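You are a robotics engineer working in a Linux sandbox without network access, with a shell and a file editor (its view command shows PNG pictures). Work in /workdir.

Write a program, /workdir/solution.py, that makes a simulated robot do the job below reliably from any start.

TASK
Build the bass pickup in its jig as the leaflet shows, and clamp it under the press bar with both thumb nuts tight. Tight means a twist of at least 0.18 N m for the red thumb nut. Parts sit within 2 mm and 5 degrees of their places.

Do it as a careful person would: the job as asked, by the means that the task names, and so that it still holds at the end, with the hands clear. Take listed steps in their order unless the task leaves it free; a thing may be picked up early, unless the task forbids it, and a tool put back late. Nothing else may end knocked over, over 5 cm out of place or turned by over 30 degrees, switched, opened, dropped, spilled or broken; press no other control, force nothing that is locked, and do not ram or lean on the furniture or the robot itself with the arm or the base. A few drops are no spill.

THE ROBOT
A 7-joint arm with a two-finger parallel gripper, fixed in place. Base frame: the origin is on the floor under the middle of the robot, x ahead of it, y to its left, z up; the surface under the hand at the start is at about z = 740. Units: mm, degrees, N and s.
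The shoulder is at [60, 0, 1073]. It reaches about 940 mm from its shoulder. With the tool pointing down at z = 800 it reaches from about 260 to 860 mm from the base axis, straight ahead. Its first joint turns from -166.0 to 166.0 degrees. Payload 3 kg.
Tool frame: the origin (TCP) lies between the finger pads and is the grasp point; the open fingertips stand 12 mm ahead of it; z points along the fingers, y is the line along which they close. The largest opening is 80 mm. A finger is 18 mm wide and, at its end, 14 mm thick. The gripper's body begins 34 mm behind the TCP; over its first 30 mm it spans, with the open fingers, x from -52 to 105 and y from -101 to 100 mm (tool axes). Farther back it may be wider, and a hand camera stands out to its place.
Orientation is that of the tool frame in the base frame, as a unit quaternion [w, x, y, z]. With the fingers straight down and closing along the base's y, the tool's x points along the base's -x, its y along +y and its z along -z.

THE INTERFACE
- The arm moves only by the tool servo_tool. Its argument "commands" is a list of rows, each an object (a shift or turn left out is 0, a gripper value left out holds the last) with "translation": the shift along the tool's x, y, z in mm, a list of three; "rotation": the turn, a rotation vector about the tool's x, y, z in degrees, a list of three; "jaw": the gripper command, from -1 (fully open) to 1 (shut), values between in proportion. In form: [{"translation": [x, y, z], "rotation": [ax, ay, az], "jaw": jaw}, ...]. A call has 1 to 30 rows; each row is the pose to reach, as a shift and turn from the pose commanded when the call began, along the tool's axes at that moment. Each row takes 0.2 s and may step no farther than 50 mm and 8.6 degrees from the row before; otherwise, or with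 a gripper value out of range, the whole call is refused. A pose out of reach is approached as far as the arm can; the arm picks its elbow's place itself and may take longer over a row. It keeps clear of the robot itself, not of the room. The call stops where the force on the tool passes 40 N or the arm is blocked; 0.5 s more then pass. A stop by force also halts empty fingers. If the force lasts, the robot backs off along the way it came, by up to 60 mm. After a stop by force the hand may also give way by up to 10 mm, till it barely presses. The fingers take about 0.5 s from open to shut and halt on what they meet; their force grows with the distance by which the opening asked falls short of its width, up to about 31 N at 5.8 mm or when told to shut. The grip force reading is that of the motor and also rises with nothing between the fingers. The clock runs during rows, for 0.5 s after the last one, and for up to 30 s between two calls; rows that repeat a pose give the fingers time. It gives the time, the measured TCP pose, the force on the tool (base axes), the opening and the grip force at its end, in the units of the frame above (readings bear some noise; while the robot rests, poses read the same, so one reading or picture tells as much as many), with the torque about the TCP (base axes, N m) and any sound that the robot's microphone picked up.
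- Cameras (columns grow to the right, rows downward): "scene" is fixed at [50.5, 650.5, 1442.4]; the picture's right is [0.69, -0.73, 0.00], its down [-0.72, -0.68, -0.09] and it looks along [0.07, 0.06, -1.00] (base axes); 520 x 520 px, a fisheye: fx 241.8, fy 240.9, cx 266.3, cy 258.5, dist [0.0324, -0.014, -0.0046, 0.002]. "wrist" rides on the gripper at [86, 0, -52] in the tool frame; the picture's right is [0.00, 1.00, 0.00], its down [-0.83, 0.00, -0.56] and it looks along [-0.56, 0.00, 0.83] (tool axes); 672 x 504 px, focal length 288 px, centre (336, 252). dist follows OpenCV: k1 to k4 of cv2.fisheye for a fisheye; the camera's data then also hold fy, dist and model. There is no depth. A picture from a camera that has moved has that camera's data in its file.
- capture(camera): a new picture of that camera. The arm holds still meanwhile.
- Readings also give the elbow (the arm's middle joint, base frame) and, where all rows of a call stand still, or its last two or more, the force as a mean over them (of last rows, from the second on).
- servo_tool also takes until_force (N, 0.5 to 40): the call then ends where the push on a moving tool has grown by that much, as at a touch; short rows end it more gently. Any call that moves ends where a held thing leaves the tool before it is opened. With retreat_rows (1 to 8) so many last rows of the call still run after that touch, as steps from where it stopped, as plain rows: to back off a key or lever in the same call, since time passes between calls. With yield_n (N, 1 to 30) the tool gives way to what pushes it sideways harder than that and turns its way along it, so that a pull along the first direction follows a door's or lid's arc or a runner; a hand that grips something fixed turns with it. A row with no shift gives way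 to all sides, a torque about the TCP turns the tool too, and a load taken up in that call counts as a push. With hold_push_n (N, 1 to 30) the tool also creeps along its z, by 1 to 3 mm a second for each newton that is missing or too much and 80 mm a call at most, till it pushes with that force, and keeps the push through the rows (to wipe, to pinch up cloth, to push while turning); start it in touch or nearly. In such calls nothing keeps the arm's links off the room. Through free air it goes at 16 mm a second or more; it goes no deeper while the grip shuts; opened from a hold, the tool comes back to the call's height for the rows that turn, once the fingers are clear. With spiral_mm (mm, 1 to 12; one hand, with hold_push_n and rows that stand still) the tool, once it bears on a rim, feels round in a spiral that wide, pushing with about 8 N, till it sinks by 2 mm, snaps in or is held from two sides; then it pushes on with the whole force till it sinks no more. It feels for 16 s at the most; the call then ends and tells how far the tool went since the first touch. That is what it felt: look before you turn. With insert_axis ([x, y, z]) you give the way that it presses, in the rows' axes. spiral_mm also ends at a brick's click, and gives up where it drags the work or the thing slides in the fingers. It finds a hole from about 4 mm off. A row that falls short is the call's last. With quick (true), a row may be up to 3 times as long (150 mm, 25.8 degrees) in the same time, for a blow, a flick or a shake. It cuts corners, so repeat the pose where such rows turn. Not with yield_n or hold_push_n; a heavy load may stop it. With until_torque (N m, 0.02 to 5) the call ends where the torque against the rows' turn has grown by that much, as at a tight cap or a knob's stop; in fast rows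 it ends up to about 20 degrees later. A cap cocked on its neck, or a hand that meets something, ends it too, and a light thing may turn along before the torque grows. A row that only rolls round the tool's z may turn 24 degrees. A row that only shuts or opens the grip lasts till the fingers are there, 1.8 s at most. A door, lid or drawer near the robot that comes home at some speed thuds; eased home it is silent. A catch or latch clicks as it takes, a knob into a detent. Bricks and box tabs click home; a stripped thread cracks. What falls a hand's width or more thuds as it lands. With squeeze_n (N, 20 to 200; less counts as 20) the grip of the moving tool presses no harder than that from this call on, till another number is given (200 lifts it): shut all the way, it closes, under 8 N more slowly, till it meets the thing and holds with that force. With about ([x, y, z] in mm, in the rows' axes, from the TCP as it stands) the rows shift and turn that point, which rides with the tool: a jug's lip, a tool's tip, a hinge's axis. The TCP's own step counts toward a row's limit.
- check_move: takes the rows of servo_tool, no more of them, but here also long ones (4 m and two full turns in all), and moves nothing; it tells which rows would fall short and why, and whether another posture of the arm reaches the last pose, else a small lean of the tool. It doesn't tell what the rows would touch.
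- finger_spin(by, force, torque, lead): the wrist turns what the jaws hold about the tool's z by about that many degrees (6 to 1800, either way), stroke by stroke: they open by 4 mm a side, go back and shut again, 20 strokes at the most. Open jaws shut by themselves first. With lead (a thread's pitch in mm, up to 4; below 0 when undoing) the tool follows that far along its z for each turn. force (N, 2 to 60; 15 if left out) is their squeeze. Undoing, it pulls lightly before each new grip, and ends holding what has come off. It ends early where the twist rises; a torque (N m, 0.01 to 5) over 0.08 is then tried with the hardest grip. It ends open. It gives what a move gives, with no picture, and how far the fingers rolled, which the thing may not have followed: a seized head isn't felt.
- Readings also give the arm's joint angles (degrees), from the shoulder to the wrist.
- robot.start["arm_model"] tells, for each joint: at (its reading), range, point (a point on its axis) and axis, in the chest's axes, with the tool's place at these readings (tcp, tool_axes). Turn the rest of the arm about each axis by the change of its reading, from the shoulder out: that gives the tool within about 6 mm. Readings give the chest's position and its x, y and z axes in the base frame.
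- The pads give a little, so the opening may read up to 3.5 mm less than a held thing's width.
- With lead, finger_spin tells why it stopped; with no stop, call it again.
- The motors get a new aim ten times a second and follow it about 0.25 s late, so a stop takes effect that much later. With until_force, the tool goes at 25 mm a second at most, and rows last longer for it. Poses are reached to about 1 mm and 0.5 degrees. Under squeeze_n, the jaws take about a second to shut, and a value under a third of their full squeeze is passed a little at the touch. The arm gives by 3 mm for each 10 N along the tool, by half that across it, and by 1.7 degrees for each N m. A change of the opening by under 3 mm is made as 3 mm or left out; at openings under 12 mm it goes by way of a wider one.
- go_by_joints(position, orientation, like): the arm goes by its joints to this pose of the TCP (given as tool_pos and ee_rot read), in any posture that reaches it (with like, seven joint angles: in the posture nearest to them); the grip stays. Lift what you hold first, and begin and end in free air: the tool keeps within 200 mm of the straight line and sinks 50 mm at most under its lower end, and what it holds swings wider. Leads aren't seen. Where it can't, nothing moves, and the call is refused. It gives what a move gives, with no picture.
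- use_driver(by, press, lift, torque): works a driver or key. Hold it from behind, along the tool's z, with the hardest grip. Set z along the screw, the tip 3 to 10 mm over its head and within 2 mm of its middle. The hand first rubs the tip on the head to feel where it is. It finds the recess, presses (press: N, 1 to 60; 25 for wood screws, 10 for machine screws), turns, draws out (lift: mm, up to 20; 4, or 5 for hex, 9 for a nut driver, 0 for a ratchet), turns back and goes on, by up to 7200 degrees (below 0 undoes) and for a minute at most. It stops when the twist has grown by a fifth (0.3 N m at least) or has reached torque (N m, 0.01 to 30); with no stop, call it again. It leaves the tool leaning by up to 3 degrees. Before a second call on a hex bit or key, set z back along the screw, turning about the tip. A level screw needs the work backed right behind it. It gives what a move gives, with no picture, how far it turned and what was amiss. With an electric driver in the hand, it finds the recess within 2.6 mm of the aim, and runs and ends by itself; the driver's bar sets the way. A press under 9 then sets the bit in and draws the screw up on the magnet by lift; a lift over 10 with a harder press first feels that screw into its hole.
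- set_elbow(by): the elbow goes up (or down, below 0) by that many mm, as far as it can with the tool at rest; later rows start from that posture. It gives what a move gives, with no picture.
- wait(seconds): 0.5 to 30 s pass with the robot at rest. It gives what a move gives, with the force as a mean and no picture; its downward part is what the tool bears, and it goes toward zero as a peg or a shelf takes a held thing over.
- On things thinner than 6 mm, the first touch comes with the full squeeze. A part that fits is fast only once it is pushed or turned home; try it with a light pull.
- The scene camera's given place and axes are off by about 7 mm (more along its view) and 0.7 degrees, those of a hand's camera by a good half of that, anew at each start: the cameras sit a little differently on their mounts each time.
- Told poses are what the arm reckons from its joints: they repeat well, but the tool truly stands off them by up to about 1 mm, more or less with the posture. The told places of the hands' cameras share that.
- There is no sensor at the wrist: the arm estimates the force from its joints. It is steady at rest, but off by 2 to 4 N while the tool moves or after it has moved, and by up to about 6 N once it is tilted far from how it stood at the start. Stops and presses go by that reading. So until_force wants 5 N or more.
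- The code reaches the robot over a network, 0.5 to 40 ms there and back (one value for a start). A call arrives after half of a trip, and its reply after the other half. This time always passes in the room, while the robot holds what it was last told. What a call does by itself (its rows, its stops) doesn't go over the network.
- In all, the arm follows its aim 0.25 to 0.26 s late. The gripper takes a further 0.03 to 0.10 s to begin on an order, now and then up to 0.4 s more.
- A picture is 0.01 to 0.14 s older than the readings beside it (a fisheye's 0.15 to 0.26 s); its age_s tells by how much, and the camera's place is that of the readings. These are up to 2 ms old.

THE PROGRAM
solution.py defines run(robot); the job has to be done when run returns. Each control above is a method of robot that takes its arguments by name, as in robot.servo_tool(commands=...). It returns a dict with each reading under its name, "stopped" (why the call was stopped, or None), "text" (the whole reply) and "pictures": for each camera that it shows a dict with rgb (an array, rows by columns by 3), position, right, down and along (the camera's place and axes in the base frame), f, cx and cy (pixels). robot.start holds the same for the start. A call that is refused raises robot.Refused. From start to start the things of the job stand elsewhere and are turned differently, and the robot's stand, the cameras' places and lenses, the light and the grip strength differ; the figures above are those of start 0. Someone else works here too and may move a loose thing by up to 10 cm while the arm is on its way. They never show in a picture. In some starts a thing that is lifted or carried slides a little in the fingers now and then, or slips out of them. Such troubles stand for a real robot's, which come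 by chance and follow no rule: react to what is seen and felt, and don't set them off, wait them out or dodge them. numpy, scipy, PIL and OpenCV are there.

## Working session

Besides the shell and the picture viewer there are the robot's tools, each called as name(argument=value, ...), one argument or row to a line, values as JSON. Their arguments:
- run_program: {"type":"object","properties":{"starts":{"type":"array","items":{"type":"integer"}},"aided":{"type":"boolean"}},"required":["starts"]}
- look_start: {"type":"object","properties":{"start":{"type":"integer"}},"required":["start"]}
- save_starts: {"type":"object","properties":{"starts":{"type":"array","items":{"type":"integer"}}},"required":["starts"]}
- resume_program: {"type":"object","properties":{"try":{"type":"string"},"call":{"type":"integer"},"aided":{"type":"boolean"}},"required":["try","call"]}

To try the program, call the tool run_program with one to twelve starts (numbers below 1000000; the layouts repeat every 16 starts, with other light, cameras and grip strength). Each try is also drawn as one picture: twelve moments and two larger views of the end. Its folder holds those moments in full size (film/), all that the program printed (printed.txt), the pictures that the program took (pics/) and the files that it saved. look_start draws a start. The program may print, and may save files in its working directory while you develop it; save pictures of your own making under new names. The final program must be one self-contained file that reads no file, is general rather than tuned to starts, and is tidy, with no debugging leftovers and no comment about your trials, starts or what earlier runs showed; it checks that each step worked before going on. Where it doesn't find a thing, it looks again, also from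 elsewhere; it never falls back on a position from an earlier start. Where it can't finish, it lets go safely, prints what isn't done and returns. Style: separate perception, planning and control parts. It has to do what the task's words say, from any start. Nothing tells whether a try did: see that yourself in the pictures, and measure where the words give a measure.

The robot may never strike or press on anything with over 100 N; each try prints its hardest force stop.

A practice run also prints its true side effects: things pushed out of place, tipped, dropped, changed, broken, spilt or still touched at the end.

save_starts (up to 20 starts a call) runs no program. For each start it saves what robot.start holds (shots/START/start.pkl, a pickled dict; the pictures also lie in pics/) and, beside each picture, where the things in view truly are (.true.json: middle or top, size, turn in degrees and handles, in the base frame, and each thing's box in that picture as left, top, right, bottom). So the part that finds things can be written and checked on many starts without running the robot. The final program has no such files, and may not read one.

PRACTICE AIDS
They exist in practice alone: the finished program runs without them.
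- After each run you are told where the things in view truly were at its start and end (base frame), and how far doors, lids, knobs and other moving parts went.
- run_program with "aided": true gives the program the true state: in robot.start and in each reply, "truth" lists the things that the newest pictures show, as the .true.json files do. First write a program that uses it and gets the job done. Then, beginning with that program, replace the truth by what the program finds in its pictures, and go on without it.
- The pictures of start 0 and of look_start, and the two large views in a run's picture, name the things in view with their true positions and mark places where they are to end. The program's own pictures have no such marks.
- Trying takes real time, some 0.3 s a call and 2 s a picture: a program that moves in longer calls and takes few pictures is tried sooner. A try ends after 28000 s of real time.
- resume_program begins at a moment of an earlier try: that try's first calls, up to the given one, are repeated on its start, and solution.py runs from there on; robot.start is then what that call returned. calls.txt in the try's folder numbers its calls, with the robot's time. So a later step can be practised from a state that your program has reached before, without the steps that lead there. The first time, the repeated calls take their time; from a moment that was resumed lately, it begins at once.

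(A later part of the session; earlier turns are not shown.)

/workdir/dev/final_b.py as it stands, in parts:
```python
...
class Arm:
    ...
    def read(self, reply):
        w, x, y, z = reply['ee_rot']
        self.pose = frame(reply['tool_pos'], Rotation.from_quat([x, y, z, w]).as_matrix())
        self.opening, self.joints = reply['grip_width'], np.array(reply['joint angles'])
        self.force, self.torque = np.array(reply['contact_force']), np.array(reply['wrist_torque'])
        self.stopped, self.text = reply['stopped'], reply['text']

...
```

run_program(
  starts=[169,170,171,172,173,174,175,176,177,178,179,180],
)

```text
start 169: the program ran to its end; ended at 929 s after 456 calls; force stops 0; side effects: none; picture: runs/044_start169/film.png
truly, at the start (base frame, mm): brass baseplate middle [598.0, 457.0, 753.0], turned -125.0 degrees; wound coil middle [750.0, 540.0, 747.0], turned 88.0 degrees; wound coil middle [452.0, 469.0, 747.0], turned -24.0 degrees; rod magnet middle [579.0, -39.0, 749.0], turned -50.0 degrees; rod magnet middle [469.0, 61.0, 749.0], turned 159.0 degrees; rod magnet middle [717.0, 209.0, 749.0], turned 142.0 degrees; rod magnet middle [514.0, 10.0, 749.0], turned 155.0 degrees; rod magnet middle [510.0, 168.0, 749.0], turned -159.0 degrees; rod magnet middle [742.0, 360.0, 749.0], turned 81.0 degrees; rod magnet middle [734.0, 63.0, 749.0], turned 131.0 degrees; pickup cover shell middle [639.0, 633.0, 748.0], turned -49.0 degrees; press bar middle [789.0, -5.0, 746.0], turned 167.0 degrees; red thumb nut middle [518.0, 236.0, 747.0], turned -84.0 degrees; red thumb nut middle [709.0, -91.0, 747.0], turned -141.0 degrees
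truly, at the end (base frame, mm): brass baseplate middle [645.0, 300.0, 762.0], turned -90.0 degrees; pickup cover shell middle [646.0, 300.0, 767.0], turned -90.0 degrees; press bar middle [645.0, 301.0, 784.0], turned -90.0 degrees; red thumb nut middle [645.0, 368.0, 798.0], turned -155.0 degrees; red thumb nut middle [645.0, 232.0, 798.0], turned -145.0 degrees; pickup leaflet middle [902.0, 362.0, 873.0], turned -95.0 degrees; magnet holder middle [610.0, 75.0, 748.0], turned -90.0 degrees; plate rest middle [581.0, 514.0, 745.0], turned -89.0 degrees
Trying again: the baseplate is no longer where it was.
A thumb nut is tight at about 0.39 N m.
A thumb nut is tight at about 0.28 N m.
The pickup is built and clamped.

start 170: the program ran to its end; ended at 1043 s after 564 calls; force stops 0; side effects: none; picture: runs/044_start170/film.png
truly, at the start (base frame, mm): brass baseplate middle [714.0, 425.0, 746.0], turned -30.0 degrees; wound coil middle [697.0, 304.0, 747.0], turned -174.0 degrees; wound coil middle [732.0, 233.0, 747.0], turned -38.0 degrees; rod magnet middle [741.0, -103.0, 749.0], turned 27.0 degrees; rod magnet middle [633.0, -244.0, 749.0], turned 23.0 degrees; rod magnet middle [559.0, 138.0, 749.0], turned -42.0 degrees; rod magnet middle [674.0, -44.0, 749.0], turned 55.0 degrees; rod magnet middle [472.0, 178.0, 749.0], turned -48.0 degrees; rod magnet middle [544.0, 24.0, 749.0], turned 139.0 degrees; rod magnet middle [406.0, -103.0, 749.0], turned 67.0 degrees; pickup cover shell middle [570.0, 434.0, 748.0], turned -143.0 degrees; press bar middle [810.0, -241.0, 746.0], turned -9.0 degrees; red thumb nut middle [446.0, -282.0, 747.0], turned 177.0 degrees; red thumb nut middle [750.0, 10.0, 747.0], turned -13.0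 degrees; plate rest middle [585.0, 300.0, 745.0], turned -90.0 degrees; magnet holder middle [610.0, -125.0, 748.0], turned -90.0 degrees
truly, at the end (base frame, mm): brass baseplate middle [645.0, 100.0, 762.0], turned -90.0 degrees; pickup cover shell middle [645.0, 100.0, 767.0], turned -90.0 degrees; press bar middle [645.0, 100.0, 784.0], turned 90.0 degrees; red thumb nut middle [645.0, 32.0, 798.0], turned -149.0 degrees; red thumb nut middle [645.0, 168.0, 798.0], turned 38.0 degrees; pickup leaflet middle [887.0, 84.0, 873.0], turned -91.0 degrees; plate rest middle [585.0, 300.0, 745.0], turned -90.0 degrees; magnet holder middle [610.0, -125.0, 748.0], turned -90.0 degrees
Trying again: a move fell short (stopped in row 9: the held thing left the tool; the commanded pose is now the measured one).
A thumb nut is tight at about 0.31 N m.
A thumb nut is tight at about 0.35 N m.
The pickup is built and clamped.

start 171: the program ran to its end; ended at 827 s after 383 calls; force stops 0; side effects: none; picture: runs/044_start171/film.png
truly, at the start (base frame, mm): brass baseplate middle [763.0, 479.0, 746.0], turned -60.0 degrees; wound coil middle [733.0, 246.0, 747.0], turned -36.0 degrees; wound coil middle [615.0, 504.0, 747.0], turned 87.0 degrees; rod magnet middle [814.0, -208.0, 749.0], turned 163.0 degrees; rod magnet middle [680.0, -186.0, 749.0], turned -65.0 degrees; rod magnet middle [541.0, -16.0, 749.0], turned 38.0 degrees; rod magnet middle [615.0, -125.0, 749.0], turned 64.0 degrees; rod magnet middle [747.0, 0.0, 749.0], turned -67.0 degrees; rod magnet middle [697.0, 109.0, 749.0], turned 111.0 degrees; rod magnet middle [466.0, -102.0, 749.0], turned 98.0 degrees; rod magnet middle [733.0, 124.0, 749.0], turned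 37.0 degrees; pickup cover shell middle [525.0, 229.0, 748.0], turned 124.0 degrees; press bar middle [701.0, 5.0, 746.0], turned -92.0 degrees; red thumb nut middle [442.0, 174.0, 747.0], turned 8.0 degrees; red thumb nut middle [426.0, -24.0, 747.0], turned 143.0 degrees
truly, at the end (base frame, mm): brass baseplate middle [645.0, 200.0, 762.0], turned -90.0 degrees; pickup cover shell middle [645.0, 200.0, 767.0], turned 90.0 degrees; press bar middle [645.0, 200.0, 784.0], turned -90.0 degrees; red thumb nut middle [645.0, 268.0, 798.0], turned -12.0 degrees; red thumb nut middle [645.0, 132.0, 798.0], turned 148.0 degrees; pickup leaflet middle [895.0, 140.0, 873.0], turned -89.0 degrees; plate rest middle [585.0, 400.0, 745.0], turned -90.0 degrees; magnet holder middle [610.0, -25.0, 748.0], turned -90.0 degrees
A thumb nut is tight at about 0.46 N m.
A thumb nut is tight at about 0.45 N m.
The pickup is built and clamped.

start 172: the program ran to its end; ended at 974 s after 501 calls; force stops 0; side effects: none; picture: runs/044_start172/film.png
truly, at the start (base frame, mm): brass baseplate middle [570.0, 385.0, 754.0], turned -180.0 degrees; wound coil middle [550.0, 217.0, 747.0], turned -75.0 degrees; wound coil middle [747.0, 521.0, 747.0], turned 47.0 degrees; rod magnet middle [723.0, 248.0, 749.0], turned -52.0 degrees; rod magnet middle [563.0, 285.0, 749.0], turned -78.0 degrees; rod magnet middle [689.0, 78.0, 749.0], turned -162.0 degrees; rod magnet middle [698.0, -172.0, 749.0], turned -172.0 degrees; rod magnet middle [733.0, 294.0, 749.0], turned 33.0 degrees; rod magnet middle [673.0, -116.0, 749.0], turned -20.0 degrees; rod magnet middle [765.0, 273.0, 749.0], turned 32.0 degrees; rod magnet middle [420.0, -43.0,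 749.0], turned -28.0 degrees; pickup cover shell middle [502.0, 592.0, 748.0], turned 41.0 degrees; press bar middle [747.0, 91.0, 746.0], turned -93.0 degrees; red thumb nut middle [530.0, 136.0, 747.0], turned -40.0 degrees; red thumb nut middle [455.0, 142.0, 747.0], turned 117.0 degrees; magnet holder middle [610.0, -25.0, 748.0], turned -90.0 degrees
truly, at the end (base frame, mm): brass baseplate middle [645.0, 200.0, 762.0], turned -90.0 degrees; pickup cover shell middle [645.0, 200.0, 767.0], turned 90.0 degrees; press bar middle [645.0, 200.0, 784.0], turned -90.0 degrees; red thumb nut middle [645.0, 268.0, 798.0], turned -11.0 degrees; red thumb nut middle [645.0, 132.0, 798.0], turned 96.0 degrees; pickup leaflet middle [887.0, 243.0, 873.0], turned -90.0 degrees; magnet holder middle [610.0, -25.0, 748.0], turned -90.0 degrees; plate rest middle [598.0, 432.0, 745.0], turned -97.0 degrees
A thumb nut is tight at about 0.33 N m.
A thumb nut is tight at about 0.32 N m.
The pickup is built and clamped.

start 173: the program ran to its end; ended at 1015 s after 491 calls; force stops 0; side effects: none; picture: runs/044_start173/film.png
truly, at the start (base frame, mm): brass baseplate middle [411.0, 568.0, 746.0], turned 79.0 degrees; wound coil middle [718.0, 407.0, 747.0], turned -89.0 degrees; wound coil middle [514.0, 429.0, 747.0], turned 172.0 degrees; rod magnet middle [443.0, 147.0, 749.0], turned -145.0 degrees; rod magnet middle [539.0, 296.0, 749.0], turned -176.0 degrees; rod magnet middle [445.0, 212.0, 749.0], turned -53.0 degrees; rod magnet middle [752.0, 59.0, 749.0], turned 171.0 degrees; rod magnet middle [499.0, 114.0, 749.0], turned -109.0 degrees; rod magnet middle [754.0, 176.0, 749.0], turned 121.0 degrees; rod magnet middle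 [515.0, 164.0, 749.0], turned 169.0 degrees; rod magnet middle [643.0, -42.0, 749.0], turned 3.0 degrees; pickup cover shell middle [678.0, 556.0, 748.0], turned -157.0 degrees; press bar middle [700.0, 178.0, 746.0], turned -83.0 degrees; red thumb nut middle [708.0, 312.0, 747.0], turned -179.0 degrees; red thumb nut middle [676.0, 35.0, 747.0], turned -58.0 degrees; magnet holder middle [610.0, 175.0, 748.0], turned -90.0 degrees
truly, at the end (base frame, mm): brass baseplate middle [645.0, 400.0, 762.0], turned 90.0 degrees; pickup cover shell middle [645.0, 399.0, 767.0], turned 90.0 degrees; press bar middle [645.0, 400.0, 784.0], turned -90.0 degrees; red thumb nut middle [645.0, 468.0, 798.0], turned 97.0 degrees; red thumb nut middle [645.0, 332.0, 798.0], turned -77.0 degrees; pickup leaflet middle [895.0, 272.0, 873.0], turned -84.0 degrees; plate rest middle [585.0, 600.0, 745.0], turned -90.0 degrees; magnet holder middle [610.0, 175.0, 748.0], turned -90.0 degrees
A thumb nut is tight at about 0.47 N m.
A thumb nut is tight at about 0.38 N m.
The pickup is built and clamped.

start 174: the program ran to its end; ended at 2194 s after 653 calls; force stops 0; side effects: none; picture: runs/044_start174/film.png
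truly, at the start (base frame, mm): brass baseplate middle [266.0, 463.0, 752.0], turned -117.0 degrees; wound coil middle [393.0, 680.0, 747.0], turned -38.0 degrees; wound coil middle [410.0, 447.0, 747.0], turned 27.0 degrees; rod magnet middle [724.0, 373.0, 749.0], turned -51.0 degrees; rod magnet middle [729.0, 266.0, 749.0], turned -24.0 degrees; rod magnet middle [759.0, 422.0, 749.0], turned 173.0 degrees; rod magnet middle [797.0, 313.0, 749.0], turned 131.0 degrees; pickup cover shell middle [277.0, 771.0, 748.0], turned 114.0 degrees; press bar middle [576.0, 271.0, 746.0], turned -27.0 degrees; red thumb nut middle [520.0, 399.0, 747.0], turned -38.0 degrees; red thumb nut middle [856.0, 389.0, 747.0], turned -5.0 degrees
truly, at the end (base frame, mm): pickup cover shell middle [527.0, 527.0, 767.0], turned 135.0 degrees; press bar middle [526.0, 527.0, 784.0], turned -45.0 degrees; red thumb nut middle [479.0, 575.0, 798.0], turned 41.0 degrees; red thumb nut middle [856.0, 389.0, 747.0], turned -5.0 degrees; pickup leaflet middle [700.0, 722.0, 873.0], turned -50.0 degrees; plate rest middle [264.0, 530.0, 745.0], turned -13.0 degrees; magnet holder middle [661.0, 343.0, 748.0], turned -45.0 degrees
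Trying again: a move fell short (stopped in row 6: the held thing left the tool; the commanded pose is now the measured one).
Trying again: a move fell short (stopped in row 4: the held thing left the tool; the commanded pose is now the measured one).
Trying again: the thumb nut is not seen in its place.
Trying again: the thumb nut is not seen in its place.
Trying again: the thumb nut is not seen in its place.
Trying again: the thumb nut is not seen in its place.
Trying again: the thumb nut is not seen in its place.
Trying again: the thumb nut is not seen in its place.
Stopped: the thumb nut is not seen in its place. Not done: fit a thumb nut (2), tighten a thumb nut (2).

start 175: the program ran to its end; ended at 808 s after 382 calls; force stops 0; side effects: none; picture: runs/044_start175/film.png
truly, at the start (base frame, mm): brass baseplate middle [500.0, 81.0, 746.0], turned -37.0 degrees; wound coil middle [491.0, 240.0, 747.0], turned 93.0 degrees; wound coil middle [678.0, 426.0, 747.0], turned -67.0 degrees; rod magnet middle [715.0, 276.0, 749.0], turned -130.0 degrees; rod magnet middle [722.0, -194.0, 749.0], turned -17.0 degrees; rod magnet middle [637.0, -144.0, 749.0], turned -160.0 degrees; rod magnet middle [552.0, -230.0, 749.0], turned 125.0 degrees; rod magnet middle [733.0, -114.0, 749.0], turned 21.0 degrees; rod magnet middle [797.0, 255.0, 749.0], turned -14.0 degrees; rod magnet middle [708.0, 32.0, 749.0], turned -129.0 degrees; pickup cover shell middle [470.0, 484.0, 748.0], turned -147.0 degrees; press bar middle [832.0, -116.0, 746.0], turned -93.0 degrees; red thumb nut middle [708.0, 87.0, 747.0], turned 46.0 degrees; red thumb nut middle [756.0, -74.0, 747.0], turned 41.0 degrees; magnet holder middle [610.0, -25.0, 748.0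], turned -90.0 degrees
truly, at the end (base frame, mm): brass baseplate middle [645.0, 200.0, 762.0], turned -90.0 degrees; pickup cover shell middle [646.0, 199.0, 767.0], turned -90.0 degrees; press bar middle [645.0, 200.0, 784.0], turned -90.0 degrees; red thumb nut middle [645.0, 268.0, 798.0], turned -4.0 degrees; red thumb nut middle [645.0, 132.0, 798.0], turned 50.0 degrees; pickup leaflet middle [922.0, 212.0, 873.0], turned -88.0 degrees; plate rest middle [585.0, 400.0, 745.0], turned -90.0 degrees; magnet holder middle [610.0, -25.0, 748.0], turned -90.0 degrees
A thumb nut is tight at about 0.42 N m.
A thumb nut is tight at about 0.34 N m.
The pickup is built and clamped.

start 176: the program ran to its end; ended at 895 s after 416 calls; force stops 0; side effects: none; picture: runs/044_start176/film.png
truly, at the start (base frame, mm): brass baseplate middle [623.0, 626.0, 746.0], turned 129.0 degrees; wound coil middle [548.0, 232.0, 747.0], turned 30.0 degrees; wound coil middle [669.0, 477.0, 747.0], turned -31.0 degrees; rod magnet middle [777.0, 56.0, 749.0], turned 62.0 degrees; rod magnet middle [468.0, 49.0, 749.0], turned 139.0 degrees; rod magnet middle [545.0, 158.0, 749.0], turned -25.0 degrees; rod magnet middle [894.0, 78.0, 749.0], turned 47.0 degrees; rod magnet middle [479.0, 166.0, 749.0], turned 120.0 degrees; rod magnet middle [464.0, 20.0, 749.0], turned 17.0 degrees; rod magnet middle [607.0, -25.0, 749.0], turned -66.0 degrees; rod magnet middle [706.0, 382.0, 749.0], turned 14.0 degrees; pickup cover shell middle [534.0, 375.0, 748.0], turned -92.0 degrees; press bar middle [700.0, 100.0, 746.0], turned -93.0 degrees; red thumb nut middle [654.0, -45.0, 747.0], turned -86.0 degrees; red thumb nut middle [462.0, -58.0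, 747.0], turned -138.0 degrees; magnet holder middle [610.0, 75.0, 748.0], turned -90.0 degrees
truly, at the end (base frame, mm): brass baseplate middle [645.0, 300.0, 762.0], turned 90.0 degrees; pickup cover shell middle [645.0, 301.0, 767.0], turned -90.0 degrees; press bar middle [645.0, 301.0, 784.0], turned -90.0 degrees; red thumb nut middle [645.0, 368.0, 798.0], turned -87.0 degrees; red thumb nut middle [645.0, 232.0, 798.0], turned -135.0 degrees; pickup leaflet middle [878.0, 351.0, 873.0], turned -90.0 degrees; plate rest middle [585.0, 500.0, 745.0], turned -90.0 degrees; magnet holder middle [610.0, 75.0, 748.0], turned -90.0 degrees
A thumb nut is tight at about 0.44 N m.
A thumb nut is tight at about 0.40 N m.
The pickup is built and clamped.

start 177: the program ran to its end; ended at 867 s after 438 calls; force stops 0; side effects: none; picture: runs/044_start177/film.png
truly, at the start (base frame, mm): brass baseplate middle [714.0, 432.0, 746.0], turned 144.0 degrees; wound coil middle [458.0, 174.0, 747.0], turned -67.0 degrees; wound coil middle [720.0, 230.0, 747.0], turned 94.0 degrees; rod magnet middle [435.0, 77.0, 749.0], turned -83.0 degrees; rod magnet middle [633.0, -180.0, 749.0], turned -119.0 degrees; rod magnet middle [586.0, -137.0, 749.0], turned -7.0 degrees; rod magnet middle [696.0, -257.0, 749.0], turned 19.0 degrees; rod magnet middle [697.0, -87.0, 749.0], turned 35.0 degrees; rod magnet middle [743.0, -68.0, 749.0], turned 117.0 degrees; rod magnet middle [436.0, -197.0, 749.0], turned -33.0 degrees; pickup cover shell middle [572.0, 530.0, 748.0], turned -131.0 degrees; press bar middle [852.0, -151.0, 746.0], turned -160.0 degrees; red thumb nut middle [494.0, -9.0, 747.0], turned -170.0 degrees; red thumb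 nut middle [554.0, 188.0, 747.0], turned -84.0 degrees; magnet holder middle [610.0, -25.0, 748.0], turned -90.0 degrees
truly, at the end (base frame, mm): brass baseplate middle [645.0, 200.0, 762.0], turned 90.0 degrees; pickup cover shell middle [646.0, 200.0, 767.0], turned -90.0 degrees; press bar middle [645.0, 201.0, 784.0], turned -90.0 degrees; red thumb nut middle [645.0, 132.0, 798.0], turned 177.0 degrees; red thumb nut middle [645.0, 268.0, 798.0], turned -37.0 degrees; plate rest middle [585.0, 400.0, 745.0], turned -90.0 degrees; pickup leaflet middle [928.0, 252.0, 873.0], turned -89.0 degrees; magnet holder middle [610.0, -25.0, 748.0], turned -90.0 degrees
A thumb nut is tight at about 0.29 N m.
A thumb nut is tight at about 0.33 N m.
The pickup is built and clamped.

start 178: the program ran to its end; ended at 853 s after 421 calls; force stops 0; side effects: none; picture: runs/044_start178/film.png
truly, at the start (base frame, mm): brass baseplate middle [583.0, 414.0, 753.0], turned 154.0 degrees; wound coil middle [734.0, 192.0, 747.0], turned -63.0 degrees; wound coil middle [531.0, 161.0, 747.0], turned 131.0 degrees; rod magnet middle [441.0, -26.0, 749.0], turned -19.0 degrees; rod magnet middle [682.0, 64.0, 749.0], turned -28.0 degrees; rod magnet middle [530.0, 259.0, 749.0], turned -159.0 degrees; rod magnet middle [748.0, 72.0, 749.0], turned 46.0 degrees; rod magnet middle [578.0, 280.0, 749.0], turned 143.0 degrees; rod magnet middle [383.0, 17.0, 749.0], turned -82.0 degrees; rod magnet middle [601.0, 85.0, 749.0], turned 20.0 degrees; rod magnet middle [494.0, -69.0, 749.0], turned 33.0 degrees; pickup cover shell middle [710.0, 498.0, 748.0], turned 109.0 degrees; press bar middle [891.0, -81.0, 746.0], turned -163.0 degrees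; red thumb nut middle [619.0, -221.0, 747.0], turned -34.0 degrees; red thumb nut middle [704.0, -103.0, 747.0], turned 26.0 degrees; magnet holder middle [610.0, -25.0, 748.0], turned -90.0 degrees
truly, at the end (base frame, mm): pickup cover shell middle [645.0, 200.0, 767.0], turned 90.0 degrees; press bar middle [645.0, 201.0, 784.0], turned -90.0 degrees; red thumb nut middle [645.0, 132.0, 798.0], turned -12.0 degrees; red thumb nut middle [645.0, 268.0, 798.0], turned 33.0 degrees; pickup leaflet middle [898.0, 257.0, 873.0], turned -95.0 degrees; plate rest middle [626.0, 415.0, 745.0], turned -103.0 degrees; magnet holder middle [610.0, -25.0, 748.0], turned -90.0 degrees
A thumb nut is tight at about 0.32 N m.
A thumb nut is tight at about 0.41 N m.
The pickup is built and clamped.

start 179: the program ran to its end; ended at 1630 s after 1087 calls; force stops 0; side effects: none; picture: runs/044_start179/film.png
truly, at the start (base frame, mm): brass baseplate middle [457.0, 257.0, 746.0], turned -97.0 degrees; wound coil middle [712.0, 493.0, 747.0], turned -90.0 degrees; wound coil middle [444.0, 512.0, 747.0], turned -110.0 degrees; rod magnet middle [905.0, 88.0, 749.0], turned -153.0 degrees; rod magnet middle [751.0, 394.0, 749.0], turned 77.0 degrees; rod magnet middle [724.0, 292.0, 749.0], turned 79.0 degrees; rod magnet middle [492.0, 175.0, 749.0], turned -50.0 degrees; rod magnet middle [599.0, 189.0, 749.0], turned -31.0 degrees; rod magnet middle [788.0, 42.0, 749.0], turned -4.0 degrees; rod magnet middle [773.0, 281.0, 749.0], turned 111.0 degrees; rod magnet middle [592.0, 417.0, 749.0], turned 165.0 degrees; pickup cover shell middle [567.0, 636.0, 748.0], turned 155.0 degrees; press bar middle [718.0, 65.0, 746.0], turned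 -104.0 degrees; red thumb nut middle [648.0, -89.0, 747.0], turned 119.0 degrees; red thumb nut middle [475.0, 77.0, 747.0], turned 46.0 degrees; plate rest middle [585.0, 500.0, 745.0], turned -90.0 degrees
truly, at the end (base frame, mm): brass baseplate middle [645.0, 300.0, 762.0], turned -90.0 degrees; pickup cover shell middle [645.0, 300.0, 767.0], turned 90.0 degrees; press bar middle [645.0, 300.0, 784.0], turned -90.0 degrees; red thumb nut middle [645.0, 232.0, 798.0], turned 112.0 degrees; red thumb nut middle [645.0, 368.0, 798.0], turned 26.0 degrees; pickup leaflet middle [910.0, 372.0, 873.0], turned -88.0 degrees; plate rest middle [585.0, 500.0, 745.0], turned -90.0 degrees; magnet holder middle [610.0, 75.0, 748.0], turned -90.0 degrees
Trying again: the baseplate is no longer where it was.
Trying again: a move fell short (stopped in row 4: the held thing left the tool; the commanded pose is now the measured one).
Trying again: a move fell short (stopped in row 10: the held thing left the tool; the commanded pose is now the measured one).
A thumb nut is tight at about 0.29 N m.
A thumb nut is tight at about 0.25 N m.
The pickup is built and clamped.

start 180: the program ran to its end; ended at 1159 s after 689 calls; force stops 0; side effects: none; picture: runs/044_start180/film.png
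truly, at the start (base frame, mm): brass baseplate middle [498.0, 496.0, 746.0], turned -141.0 degrees; wound coil middle [753.0, 505.0, 747.0], turned -37.0 degrees; wound coil middle [548.0, 358.0, 747.0], turned 39.0 degrees; rod magnet middle [616.0, 273.0, 749.0], turned -154.0 degrees; rod magnet middle [785.0, 293.0, 749.0], turned 82.0 degrees; rod magnet middle [608.0, -11.0, 749.0], turned -98.0 degrees; rod magnet middle [614.0, 220.0, 749.0], turned -113.0 degrees; rod magnet middle [729.0, 218.0, 749.0], turned 114.0 degrees; rod magnet middle [542.0, 261.0, 749.0], turned -29.0 degrees; rod magnet middle [574.0, 162.0, 749.0], turned -127.0 degrees; pickup cover shell middle [546.0, 683.0, 748.0], turned 172.0 degrees; press bar middle [780.0, 149.0, 746.0], turned -87.0 degrees; red thumb nut middle [510.0, 71.0, 747.0], turned -108.0 degrees; red thumb nut middle [845.0, -19.0, 747.0], turned -58.0 degrees; magnet holder middle [660.0, 125.0, 748.0], turned -90.0 degrees
truly, at the end (base frame, mm): brass baseplate middle [695.0, 350.0, 762.0], turned -90.0 degrees; pickup cover shell middle [695.0, 351.0, 767.0], turned 90.0 degrees; press bar middle [695.0, 350.0, 784.0], turned -90.0 degrees; red thumb nut middle [695.0, 418.0, 798.0], turned -111.0 degrees; red thumb nut middle [695.0, 282.0, 798.0], turned -80.0 degrees; pickup leaflet middle [942.0, 399.0, 873.0], turned -85.0 degrees; plate rest middle [635.0, 550.0, 745.0], turned -90.0 degrees; magnet holder middle [660.0, 125.0, 748.0], turned -90.0 degrees
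A thumb nut is tight at about 0.42 N m.
A thumb nut is tight at about 0.19 N m.
The pickup is built and clamped.
```

```bash
cd /workdir; awk '$1>=360{d=$2-p; p=$2; if($4=="capture") printf "c%s ", $1; else if ($4=="servo_tool") printf "%.1f ", d; else printf "[%s %s %.0f] ", $1, $4, d}' runs/044_start174/calls.txt | cut -c1-2200; echo; ls runs/044_start174/pics | grep png | tail -75 | tr '\n' ' '; cat dev/at.py | head -40
```

```text
499.3 1.1 4.4 c363 2.7 c365 3.4 c367 3.2 c369 4.9 c371 0.9 1.0 2.7 c375 0.9 1.4 1.3 c379 3.0 1.0 c382 1.0 2.1 1.4 0.9 c387 1.1 0.9 2.3 1.4 6.3 [393 finger_spin 65] [394 finger_spin 62] [395 finger_spin 61] 1.1 6.1 1.1 c399 1.0 c401 1.1 1.1 [404 set_elbow 1] 5.0 c406 2.8 c408 3.3 c410 3.2 c412 3.4 c414 1.9 c416 0.9 2.0 c419 1.3 1.3 c422 1.1 0.9 c425 1.1 2.5 [428 finger_spin 65] [429 finger_spin 68] [430 finger_spin 68] 1.1 6.0 1.0 c434 0.9 c436 1.2 1.1 [439 set_elbow 1] 5.0 c441 2.7 c443 3.4 c445 3.1 c447 3.4 c449 4.1 c451 1.0 2.1 c454 1.3 1.4 c457 3.5 1.0 c460 1.0 0.9 2.2 1.5 0.9 c466 1.1 2.0 1.4 4.7 [471 finger_spin 78] [472 finger_spin 79] [473 finger_spin 3] 1.4 3.9 c476 1.0 c478 1.2 1.1 [481 set_elbow 1] 5.0 c483 2.8 c485 3.1 c487 3.2 c489 3.4 c491 2.1 c493 0.9 1.0 2.1 c497 1.3 1.3 c500 1.5 0.9 c503 2.3 1.6 0.9 c507 2.3 1.6 5.0 [511 finger_spin 59] [512 finger_spin 65] [513 finger_spin 61] 1.1 6.0 1.4 c517 0.9 c519 1.2 1.1 [522 set_elbow 1] 5.0 c524 2.7 c526 3.4 c528 3.1 c530 3.3 c532 1.6 c534 1.0 1.9 c537 1.0 1.3 1.3 c541 1.1 0.9 c544 1.6 1.6 0.9 c548 1.1 2.2 1.4 17.3 [553 finger_spin 64] [554 finger_spin 62] [555 finger_spin 62] 1.1 6.0 1.2 c559 0.9 c561 1.2 1.1 [564 set_elbow 1] 4.9 c566 2.8 c568 3.3 c570 3.2 c572 3.4 c574 1.9 c576 1.0 1.9 c579 0.9 1.3 1.4 c583 1.4 0.9 c586 1.0 1.0 2.3 1.5 0.9 c592 1.1 2.0 1.5 4.7 [597 finger_spin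 63] [598 finger_spin 66] [599 finger_spin 62] 1.2 6.0 1.1 c603 1.0 c605 1.1 1.1 [608 set_elbow 1] 5.0 c610 2.7 c612 3.4 c614 3.1 c616 3.4 c618 2.2 c620 0.9 1.0 1.9 c624 0.9 1.4 1.3 c628 1.4 0.9 c631 1.1 0.9 2.3 1.5 0.9 c637 1.1 2.2 1.4 4.8 [642 finger_spin 64] [643 finger_spin 62] [644 finger_spin 61] 1.1 6.0 1.2 c648 0.9 c650 1.2 1.1 1.5 

422_wrist.png 427_wrist.png 443_wrist.png 445_wrist.png 450_wrist.png 452_wrist.png 454_wrist.png 456_wrist.png 458_wrist.png 460_wrist.png 463_wrist.png 466_wrist.png 470_wrist.png 482_wrist.png 484_wrist.png 489_wrist.png 491_wrist.png 493_wrist.png 495_wrist.png 497_wrist.png 499_wrist.png 502_wrist.png 505_wrist.png 508_wrist.png 514_wrist.png 527_wrist.png 529_wrist.png 534_wrist.png 536_wrist.png 538_wrist.png 540_wrist.png 542_wrist.png 544_wrist.png 548_wrist.png 551_wrist.png 554_wrist.png 558_wrist.png 570_wrist.png 572_wrist.png 577_wrist.png 579_wrist.png 581_wrist.png 583_wrist.png 585_wrist.png 587_wrist.png 590_wrist.png 594_wrist.png 597_wrist.png 601_wrist.png 614_wrist.png 616_wrist.png 621_wrist.png 623_wrist.png 625_wrist.png 627_wrist.png 629_wrist.png 631_wrist.png 634_wrist.png 638_wrist.png 641_wrist.png 647_wrist.png 660_wrist.png 662_wrist.png 667_wrist.png 669_wrist.png 671_wrist.png 673_wrist.png 675_wrist.png 677_wrist.png 681_wrist.png 685_wrist.png 688_wrist.png 694_wrist.png 707_wrist.png 709_wrist.png """at.py run:view:x,y,z[:half] ... -> view/a.png, crops round a 3D point"""
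import sys; sys.path.insert(0,'dev')
from util import *; m=load_lib(globals())
ims=[]
for a in sys.argv[1:]:
    run,ns,p,*h=a.split(':'); p=np.array(list(map(float,p.split(',')))); h=int(h[0]) if h else 80
    for n in ns.split(','):
        v=load_view(f'runs/{run}/v_{int(n):03d}.pkl'); c=np.clip(v.project(p),[h,h],[672-h,504-h]).astype(int)
        im=cv2.resize((255*(v.image[c[1]-h:c[1]+h,c[0]-h:c[0]+h]/255)**0.8).astype(np.uint8),(250,250),interpolation=cv2.INTER_CUBIC)
        cv2.putText(im,f'{run[-7:]} {n}',(2,12),0,0.45,(255,255,0),1,cv2.LINE_AA); ims.append(im)
while len(ims)%4: ims.append(0*ims[0])
cv2.imwrite('view/a.png',np.vstack([np.hstack(ims[i:i+4]) for i in range(0,len(ims),4)])[...,::-1])
```

View /workdir/runs/044_start174/film.png

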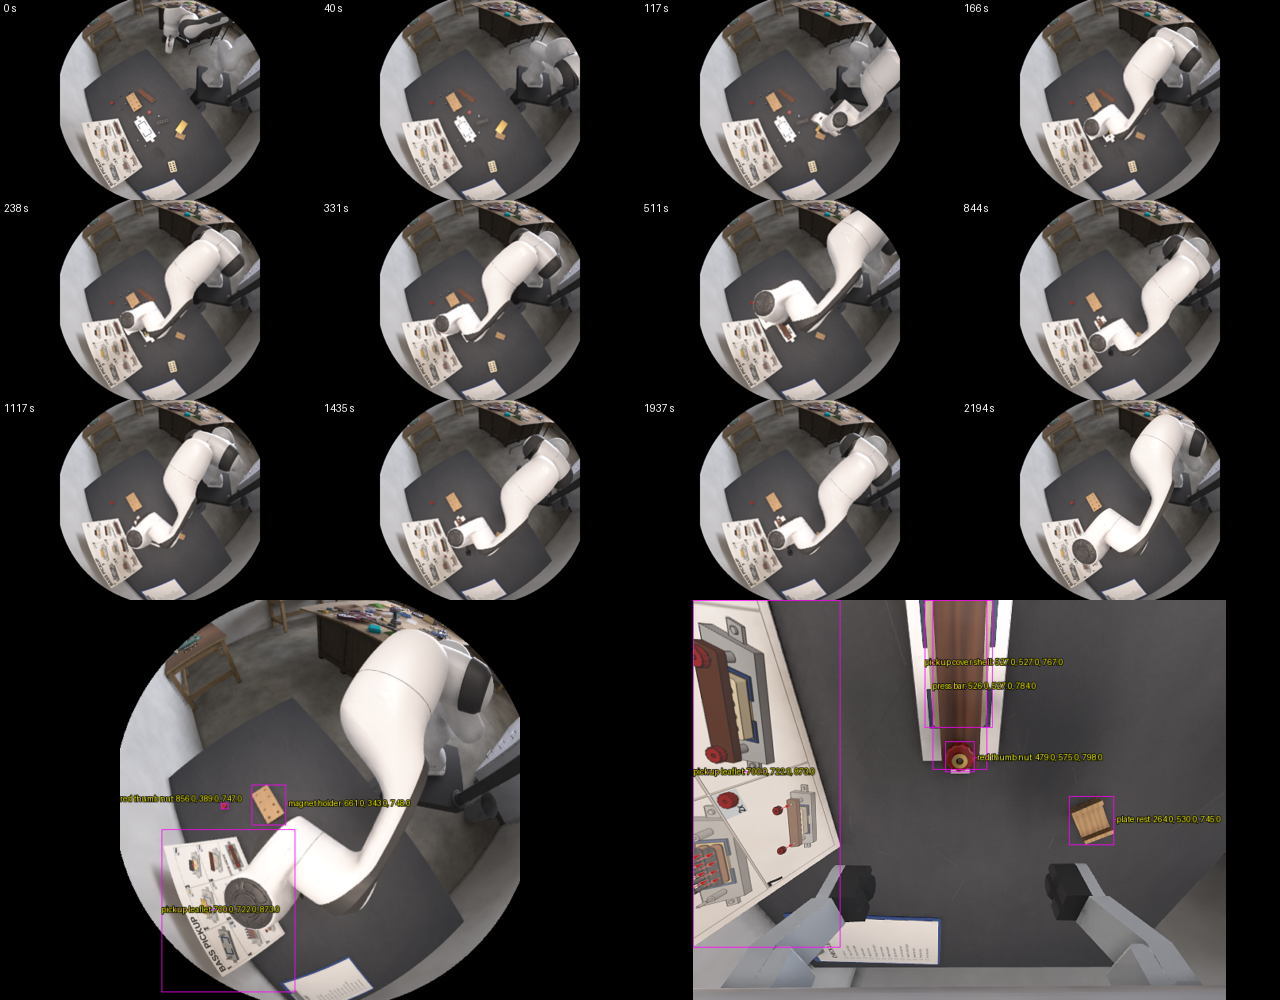

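```bash
cd /workdir; awk '$1>=335 && $1<=401{d=$2-p; p=$2; if($4=="capture") printf "c%s ", $1; else if ($4=="servo_tool") printf "%.1f ", d; else printf "[%s %s %.0f] ", $1, $4, d}' runs/044_start174/calls.txt; echo
python3 - <<'EOF'
import glob, json, cv2, numpy as np
fs = sorted(glob.glob('/workdir/runs/044_start174/pics/*_wrist.png'))
caps = [int(l.split()[0]) for l in open('/workdir/runs/044_start174/calls.txt') if 'capture' in l]
print(len(fs), len(caps)); off = len(fs) - len(caps)
m = {c: fs[i + off] for i, c in enumerate(caps) if i + off >= 0}
sel = [c for c in caps if 345 <= c <= 401]
print([(c, m[c][-13:-10]) for c in sel]); print(open(m[sel[0]].replace('.png', '.json')).read()[:500])
sel = sel[-16:]
ims = []
for c in sel:
    im = cv2.resize(cv2.imread(m[c]), (400, 300), interpolation=cv2.INTER_AREA); cv2.putText(im, str(c), (4, 16), 0, 0.6, (0, 255, 255), 2); ims.append(im)
while len(ims) % 4: ims.append(0 * ims[0])
cv2.imwrite('/workdir/view/a.png', np.vstack([np.hstack(ims[i:i + 4]) for i in range(0, len(ims), 4)]))
EOF
```

```text
465.0 0.9 c337 1.0 0.9 4.8 1.5 1.6 c343 0.9 0.9 5.9 1.1 1.3 1.0 c350 3.0 c352 3.0 c354 1.0 1.3 1.3 c358 1.4 1.5 1.1 4.4 c363 2.7 c365 3.4 c367 3.2 c369 4.9 c371 0.9 1.0 2.7 c375 0.9 1.4 1.3 c379 3.0 1.0 c382 1.0 2.1 1.4 0.9 c387 1.1 0.9 2.3 1.4 6.3 [393 finger_spin 65] [394 finger_spin 62] [395 finger_spin 61] 1.1 6.1 1.1 c399 1.0 c401 
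197 196
[(350, '389'), (352, '391'), (354, '393'), (358, '397'), (363, '402'), (365, '404'), (367, '407'), (369, '409'), (371, '411'), (375, '415'), (379, '419'), (382, '422'), (387, '427'), (399, '443'), (401, '445')]
{"position": [587.3, 465.1, 878.6], "right": [-0.7069, -0.7073, -0.0024], "down": [-0.5836, 0.5813, 0.567], "along": [-0.3997, 0.4023, -0.8237], "f": 287.5, "cx": 336.0, "cy": 252.0, "age_s": 0.014}
```

View /workdir/view/a.png

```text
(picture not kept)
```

```bash
cd /workdir; cat src/25_things.py; sed -n 150,250p src/00_head.py
```

```text
@dataclass
class Appearance:
    """One way in which a kind of thing shows from afar."""
    shape: Shape
    tint: tuple                   # ranges of its top's brightness, redness and yellowness, as log ratios to the bench
    outline: Shape = None         # what stands for it in the search, where that is not its own shape
    within: np.ndarray = field(default_factory=shift)   # its pose in the frame of that outline
    least_score: float = 0.25
    contrast: tuple = BRIGHTER


APPEARANCES = [Appearance(HOLDER, ((0.4, 1.2), (0.05, 0.3), (0.15, 0.45))),
               Appearance(COVER, ((0.5, 1.6), (-0.12, 0.12), (-0.1, 0.25))),
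               Appearance(BAR, ((-0.3, 0.7), (0.15, 0.6), (0.05, 0.4))),
               Appearance(PLATE, ((0.1, 1.6), (-0.15, 0.3), (0.1, 0.9))),
               Appearance(REST, ((0.3, 1.0), (0.05, 0.3), (0.15, 0.45))),
               Appearance(NUT, ((-0.4, 0.8), (0.4, 1.5), (-0.1, 0.3))),
               Appearance(COIL, ((-0.8, 0.4), (-0.1, 0.12), (-0.1, 0.12))),
               Appearance(COIL_ON_EDGE, ((-0.6, 1.4), (0.2, 1.2), (0.1, 0.9)), least_score=0.55, contrast=REDDER),
               Appearance(MAGNET, ((-0.3, 1.6), (-0.1, 0.1), (-0.1, 0.12)), LYING_MAGNET, ON_ITS_SIDE, least_score=0.5),
               Appearance(MAGNET, ((0.1, 1.6), (-0.1, 0.1), (-0.1, 0.12)), STANDING_MAGNET)]
STOCK = {COIL.name: 2, MAGNET.name: 8, NUT.name: 2}       # of all else there is one
BENCH_AREA = np.array([[-100.0, -620.0], [1020.0, 940.0]])


def has_tint(shape, tint, pose, views, solids):
    """Whether the top of a thing at this pose has that tint."""
    samples = [found for found in (colours(shape, pose, view, solids) for view in views) if found]
    if not samples:
        return False
    red, green, blue = np.median([np.log(np.median(top, 0) + 10) - np.log(np.median(ring, 0) + 10)
                                  for top, ring in samples], axis=0)
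    seen = (red + green + blue) / 3, red - green, green - blue
    return all(low < value < high for value, (low, high) in zip(seen, tint))


def resting_spread(shape, pose, spread):
    """How far a thing at rest may be off along its six axes, if it may be off by spread along the bench."""
    if tilt_of(pose) > 80:
        return 0.3, spread, spread, 3 * spread, 0, 0
    spin = 0 if shape.round else spread * max(1, 43 / shape.half[0])
    return (spread, spread, 1, 1.5, 1, spin) if tilt_of(pose) > 3 else (spread, spread, 0.3, 0, 0, spin)


def fit_resting(shape, guess, views, solids):
    """Fits a thing that lies flat on the bench or, where that fits much better, propped up on something."""
    flat = fit_pose(shape, guess, views, resting_spread(shape, guess, 1.5), solids)
    if shape.round or shape not in PARTS or flat.quality > 0.8:
        return flat
    fits = []
    for way in (heading(angle)[:2] for angle in range(0, 360, 45)):
        raised = guess @ shift(z=7) @ turn(*way * math.degrees(7 / (np.abs(way) @ shape.half[::-1])))
        fit = fit_pose(shape, raised, views, (2, 2, 2, 3, 2, 2), solids)
        heights = apply(fit.pose, corners(slab(*shape.half, 0, 0)))[:, 2] - guess[2, 3]
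        if abs(heights.min()) < 2.5 and np.ptp(heights) > 8:
            fits.append(fit)
    best = max(fits, key=lambda fit: fit.quality, default=flat)
    return best if best.quality > flat.quality + 0.15 else flat


def has_room(thing, others):
    """Whether the core of the thing lies outside all the others."""
    core = [(thing.pose, slab(*thing.shape.half / 2, 0.5, thing.shape.height))]
    return Room(core).clearance(Room(solids_of(others))) > 0


def find_things(appearance, views, area, foot_z, others, count):
    """Up to count things of this appearance in the area, the clearest first, none of them inside one of the others."""
    found, outline = [], appearance.outline or appearance.shape
    for score, guess in likely_poses(outline, views, area, foot_z, 3 * count + 20, appearance.contrast):
        if score < appearance.least_score or len(found) == count:
            break
        solids = solids_of(others + found)
        near = best_views(views, outline, guess, 3, solids)
        plain_to_see = score > appearance.least_score + 0.27          # glare can wash the tint out
        if (len(near) > 1 and radius_of(guess) > 300
                and (plain_to_see or has_tint(outline, appearance.tint, guess, near, solids))):
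            fit = fit_resting(outline, guess, near, solids)
            thing = Thing(appearance.shape, fit.pose @ appearance.within)
            if fit.quality > 0.35 and has_room(thing, others + found):
                found.append(thing)
    return found


def find_stray(appearance, views, area, table_z, others):
    """A part of this appearance that has come to rest on other things rather than on the bench, or None.

    A magnet lies flat on one broad top. A larger part may lie across several, at any height and aslant.
    """
    outline = MAGNET_OUTLINE if appearance.outline is LYING_MAGNET else appearance.outline or appearance.shape
    solids, best, best_merit = solids_of(others), None, 1.1
    room = Room(solids)
    if appearance.shape is MAGNET:
        tops = (2 * room.middles[:, 2] - room.lowest)[room.halves[:, :2].min(1) > 8]
        heights, count = np.unique(np.round(tops[tops < table_z + 55])), 100
        spread = (1.2, 1.2, 0.5, 0, 0, 0) if outline.round else (1.2, 1.2, 1, 0, 2, 4)
        beneath, crown = slab(1, 1, -1.5, 0), slab(*0.7 * outline.half, 0.4 * outline.height, outline.height)
    else:
        heights, count, spread = table_z + np.arange(4, 58, 6), 3, (1.5, 1.5, 2.5, 5, 4, 2)
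        beneath, crown = slab(*0.8 * outline.half, -10, 0), slab(5, 5, outline.height - 0.5, outline.height)
    for foot_z in heights:
        for score, guess in likely_poses(outline, views, area, foot_z, count, appearance.contrast):
            if (score < 0.22 or Room([(guess, beneath)]).clearance(room) > 0
                    or Room([(guess, crown)]).clearance(room) < -3):
                continue
            near = best_views(views, outline, guess, 4, solids)
            fit = fit_pose(outline, guess, near, spread, solids)
            if len(near) > 1 and score + fit.quality > best_merit and Room([(fit.pose, crown)]).clearance(room) > 0.5:
                best, best_merit = Thing(appearance.shape, fit.pose @ appearance.within), score + fit.quality
    return best


def least_quality(shape):
    """The quality of a fit from close by that tells a thing is there. Much of a magnet is as dark as the bench."""
    return 0.18 if shape is MAGNET else 0.3


def fit_hold(held, view, sway):
    """How a part lies in the tool frame, or None if the view doesn't show it. It may have slid or swivelled."""
    shape, spin = held.shape, 0 if held.shape.round else 0.8
    near = fit_pose(shape, view.tool @ held.pose, [view], (0.8 * sway, 0.4, 0.3 * sway, 0.7 * sway, 1.2 * sway, spin))
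    swivels = [shift(z=6) @ turn(y=angle) @ shift(z=-6) for angle in (0, 8, -8, 16, -16, 26, -26)]
    fits = [fit_pose(shape, view.tool @ swivel @ held.pose, [view], (2.5, 0.5, 2.5, 2, 3, spin))
            for swivel in swivels if near.quality < 0.65]
    best = max([near] + fits, key=lambda fit: fit.quality + 0.15 * (fit is near))
    return inverse(view.tool) @ best.pose if best.quality > least_quality(shape) else None


class Bench:
    """What is known of the things on the bench."""

    def __init__(self, jig, leaflet):
        self.jig = Thing(JIG, facing_like(jig, turn(z=bearing_of(jig) + 45)))
        self.table_z = jig[2, 3] - JIG_HEIGHT
        self.fixed, self.built, self.loose = [self.jig, leaflet], [], []

    def things(self, without=None):
        return [thing for thing in self.fixed + self.built + self.loose if thing is not without]

    def lying_about(self, shape):
        return [thing for thing in self.loose if thing.shape.name == shape.name]

    def missing(self, shape):
        return STOCK.get(shape.name, 1) - sum(thing.shape.name == shape.name for thing in self.things())

    def outline(self):
        """A polygon that is sure to lie on the bench, since things stand at all its corners."""
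        feet = [apply(thing.pose, corners(thing.shape.boxes[0]))[:, :2] for thing in [self.jig] + self.loose]
        return cv2.convexHull(np.vstack(feet).astype(np.float32))

    def refit(self, thing, views, spread=2.0):
        """Sharpens a thing's pose from these views. Tells whether it may be there: it shows, or would be hidden."""
        shape, solids = thing.shape, solids_of(self.things(thing))
        near = best_views(views, shape, thing.pose, 3, solids)
        fit = fit_pose(shape, thing.pose, near, resting_spread(shape, thing.pose, spread), solids)
        if fit.quality > least_quality(shape):
            thing.pose = fit.pose
        return fit.quality > least_quality(shape) or not near

    def update(self, views, area):
        """Finds the loose things in the area anew, as far as the views show it. A holder may be hidden, but stays."""
        shown = [thing for thing in self.loose if np.all((thing.pose[:2, 3] > area[0]) & (thing.pose[:2, 3] < area[1]))
                 and best_views(views, thing.shape, thing.pose, 1)]
        self.loose = [thing for thing in self.loose if thing not in shown]
        for appearance in APPEARANCES:
            count = self.missing(appearance.shape)
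            if count:
                self.loose += find_things(appearance, views, area, self.table_z, self.things(), count)
        for thing in shown:
            if self.missing(thing.shape) and (thing.shape not in PARTS
                                              or has_room(thing, self.things()) and self.refit(thing, views, 1.0)):
                self.loose.append(thing)

    def add_strays(self, views, area):
        """Looks in the area for missing parts that lie on top of other things."""
        for appearance in APPEARANCES:
            if appearance.shape in PARTS and self.missing(appearance.shape):
                self.loose += filter(None, [find_stray(appearance, views, area, self.table_z, self.things())])

    def on_top_of_something(self, thing):
        return lowest_point(thing.solids()) > self.table_z + 3
class Shape:
    """What a kind of thing looks like and the room it takes. Its origin is the middle of its foot."""
    name: str
    walls: list
    boxes: list
    round: bool = False
    roughness: float = 0.0        # how far the true outline strays from the walls

    @property
    def half(self):
        return self.boxes[0][1, :2]

    @property
    def height(self):
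        return self.boxes[0][1, 2]


TABLE_Z = 740.0
JIG_HEIGHT = 16.4
ROW_Y = 11.2                      # the two coils lie this far to each side of the middle
BORE_X = (-28.5, -9.5, 9.5, 28.5)
PIN_X = 38.5
PIN_TOP = 12.0
STUD_X = 68.0
SLEEVE_TOP = 22.1
STUD_TOP = 45.2
SIDES = (1, -1)
PINS = [(a * PIN_X, b * ROW_Y) for a in SIDES for b in SIDES]
BORES = [(x, b * ROW_Y) for b in SIDES for x in BORE_X]


def fence_walls():
    """The blue fence round the nest: two U-shaped halves."""
    x, y, thick, gap, trim = 47.45, 25.95, 4.85, 16.5, 1.2
    ring = [(gap, y + thick), (gap, y), (x, y), (x, -y), (gap, -y), (gap, -y - thick),
            (x + thick, -y - thick), (x + thick, y + thick)]
    walls = []
    for side in SIDES:
        points = side * np.array(ring)
        for a, b in zip(points, np.roll(points, -1, axis=0)):
            inset = trim * unit(b - a)
            walls.append(straight(a + inset, b - inset, 0, 2.25, contrast=BLUER, crease=False))
    return walls


JIG = Shape('jig', fence_walls(),
            [slab(90, 43, -JIG_HEIGHT, 0), slab(110, 12, -JIG_HEIGHT, -8)]
            + [slab(7, 7, 0, SLEEVE_TOP, s * STUD_X) for s in SIDES]
            + [slab(3, 3, SLEEVE_TOP, STUD_TOP, s * STUD_X) for s in SIDES])
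PLATE = Shape('baseplate',
              rectangle(46.95, 25.4, 1.5, 0.1, 2.7) + [cylinder(x, y, 1.5, 3.5, 10, 0) for x, y in PINS],
              [slab(47.1, 25.55, 0, 2.9)] + [slab(1.5, 1.5, 2.9, PIN_TOP, x, y) for x, y in PINS])
COIL = Shape('coil',
             rectangle(43.4, 10.75, 6, 14, 14, 6) + [hole(x, 0, 4.95, 14, 18) for x in BORE_X]
             + [hole(s * PIN_X, 0, 1.8, 14, 8) for s in SIDES],
             [slab(43.4, 10.8, 0, 14)])
COIL_ON_EDGE = Shape('coil',        # a coil that has fallen on its side shows its copper winding
                     [straight((-32 * s, -5.5 * s), (32 * s, -5.5 * s), 21, 21, contrast=REDDER) for s in SIDES]
                     + [straight((40.5 * s, -4.5 * s), (40.5 * s, 4.5 * s), 19, 19, 1.5, contrast=REDDER)
                        for s in SIDES],
                     [slab(43.4, 7, 0, 21.6)], roughness=0.5)
MAGNET = Shape('magnet', [cylinder(0, 0, 4.75, 0.7, 18.3, 32), cylinder(0, 0, 4.05, 19, 19, 32)],
               [slab(4.75, 4.75, 0, 19)], round=True)
# From afar a magnet shows as a bright dot on a dark stalk or, when it has fallen over, as a bright stroke on the dark
# bench and as a mere outline on lighter things.
STANDING_MAGNET = Shape('magnet',
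                        [cylinder(0, 0, 4.55, 18.6, 18.6, 32, contrast=BRIGHTER),
                         cylinder(0, 0, 4.75, 0.5, 17.5, contrast=DARKER, crease=False, capped=True)],
                        MAGNET.boxes, round=True, roughness=0.1)
LYING_MAGNET = Shape('magnet', rectangle(9, 3.2, 0.5, 7, 7, contrast=BRIGHTER),
                     [slab(9.5, 4.75, 0, 9.5)], roughness=0.8)
MAGNET_OUTLINE = Shape('magnet', rectangle(9.5, 4.9, 0.7, 5, 5), LYING_MAGNET.boxes, roughness=0.4)
ON_ITS_SIDE = shift(-9.5, 0, 4.75) @ turn(y=90)       # the pose of a fallen magnet in the frame of that stroke
END_FOR_END = shift(z=19) @ turn(x=180)
COVER = Shape('cover',
              rectangle(46.15, 24.65, 5, 0, 16, 6) + [hole(x, y, 5.2, 16) for x, y in BORES],
              [slab(46.2, 24.7, 0, 16)])
BAR = Shape('press bar',
            rectangle(81.95, 18, 5, 0, 12, 6) + [hole(s * STUD_X, 0, 3.6, 12, 16) for s in SIDES],
            [slab(82, 18, 0, 12)])
NUT = Shape('thumb nut', [cylinder(0, 0, 12.4, 5.3, 14.6, 48), hole(0, 0, 3.2, 15, 24)],
            [slab(13, 13, 0, 15)], round=True, roughness=0.3)
HOLDER = Shape('magnet holder',
               rectangle(72, 38, 4, 0, 16.5, 6)
               + [hole(x, s * 20, 5.2, 16.5) for x in (-54, -18, 18, 54) for s in SIDES],
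               [slab(72, 38, 0, 17)])
REST = Shape('plate rest',
             [straight((-25 * s, -20 * s), (25 * s, -20 * s), 0, 3.5) for s in SIDES]
             + [straight(s * np.array(a), s * np.array(b), 0, 11, 3) for s in SIDES
                for a, b in (((34, -19), (34, 19)), ((27, -20), (33, -20)), ((33, 20), (27, 20)))],
             [slab(34, 20, 0, 3.5)] + [slab(4, 20, 0, 11, s * 30) for s in SIDES])
LEAFLET_SLOPE = turn(x=54)
LEAFLET_FOOT = Shape('leaflet', [straight((-210, 0), (210, 0), 1, 1, contrast=BRIGHTER)], [slab(210, 1, 0, 1)])
LEAFLET = Shape('leaflet',
                [straight(a, b, 0, 0, 8, contrast=BRIGHTER)
                 for a, b in itertools.pairwise([(-210, 200), (-210, 0), (210, 0), (210, 200)])],
                [box((-212, 212), (0, 330), (-150, 2))])
PARTS = (PLATE, COIL, COIL_ON_EDGE, MAGNET, COVER, BAR, NUT)


@dataclass(eq=False)
```

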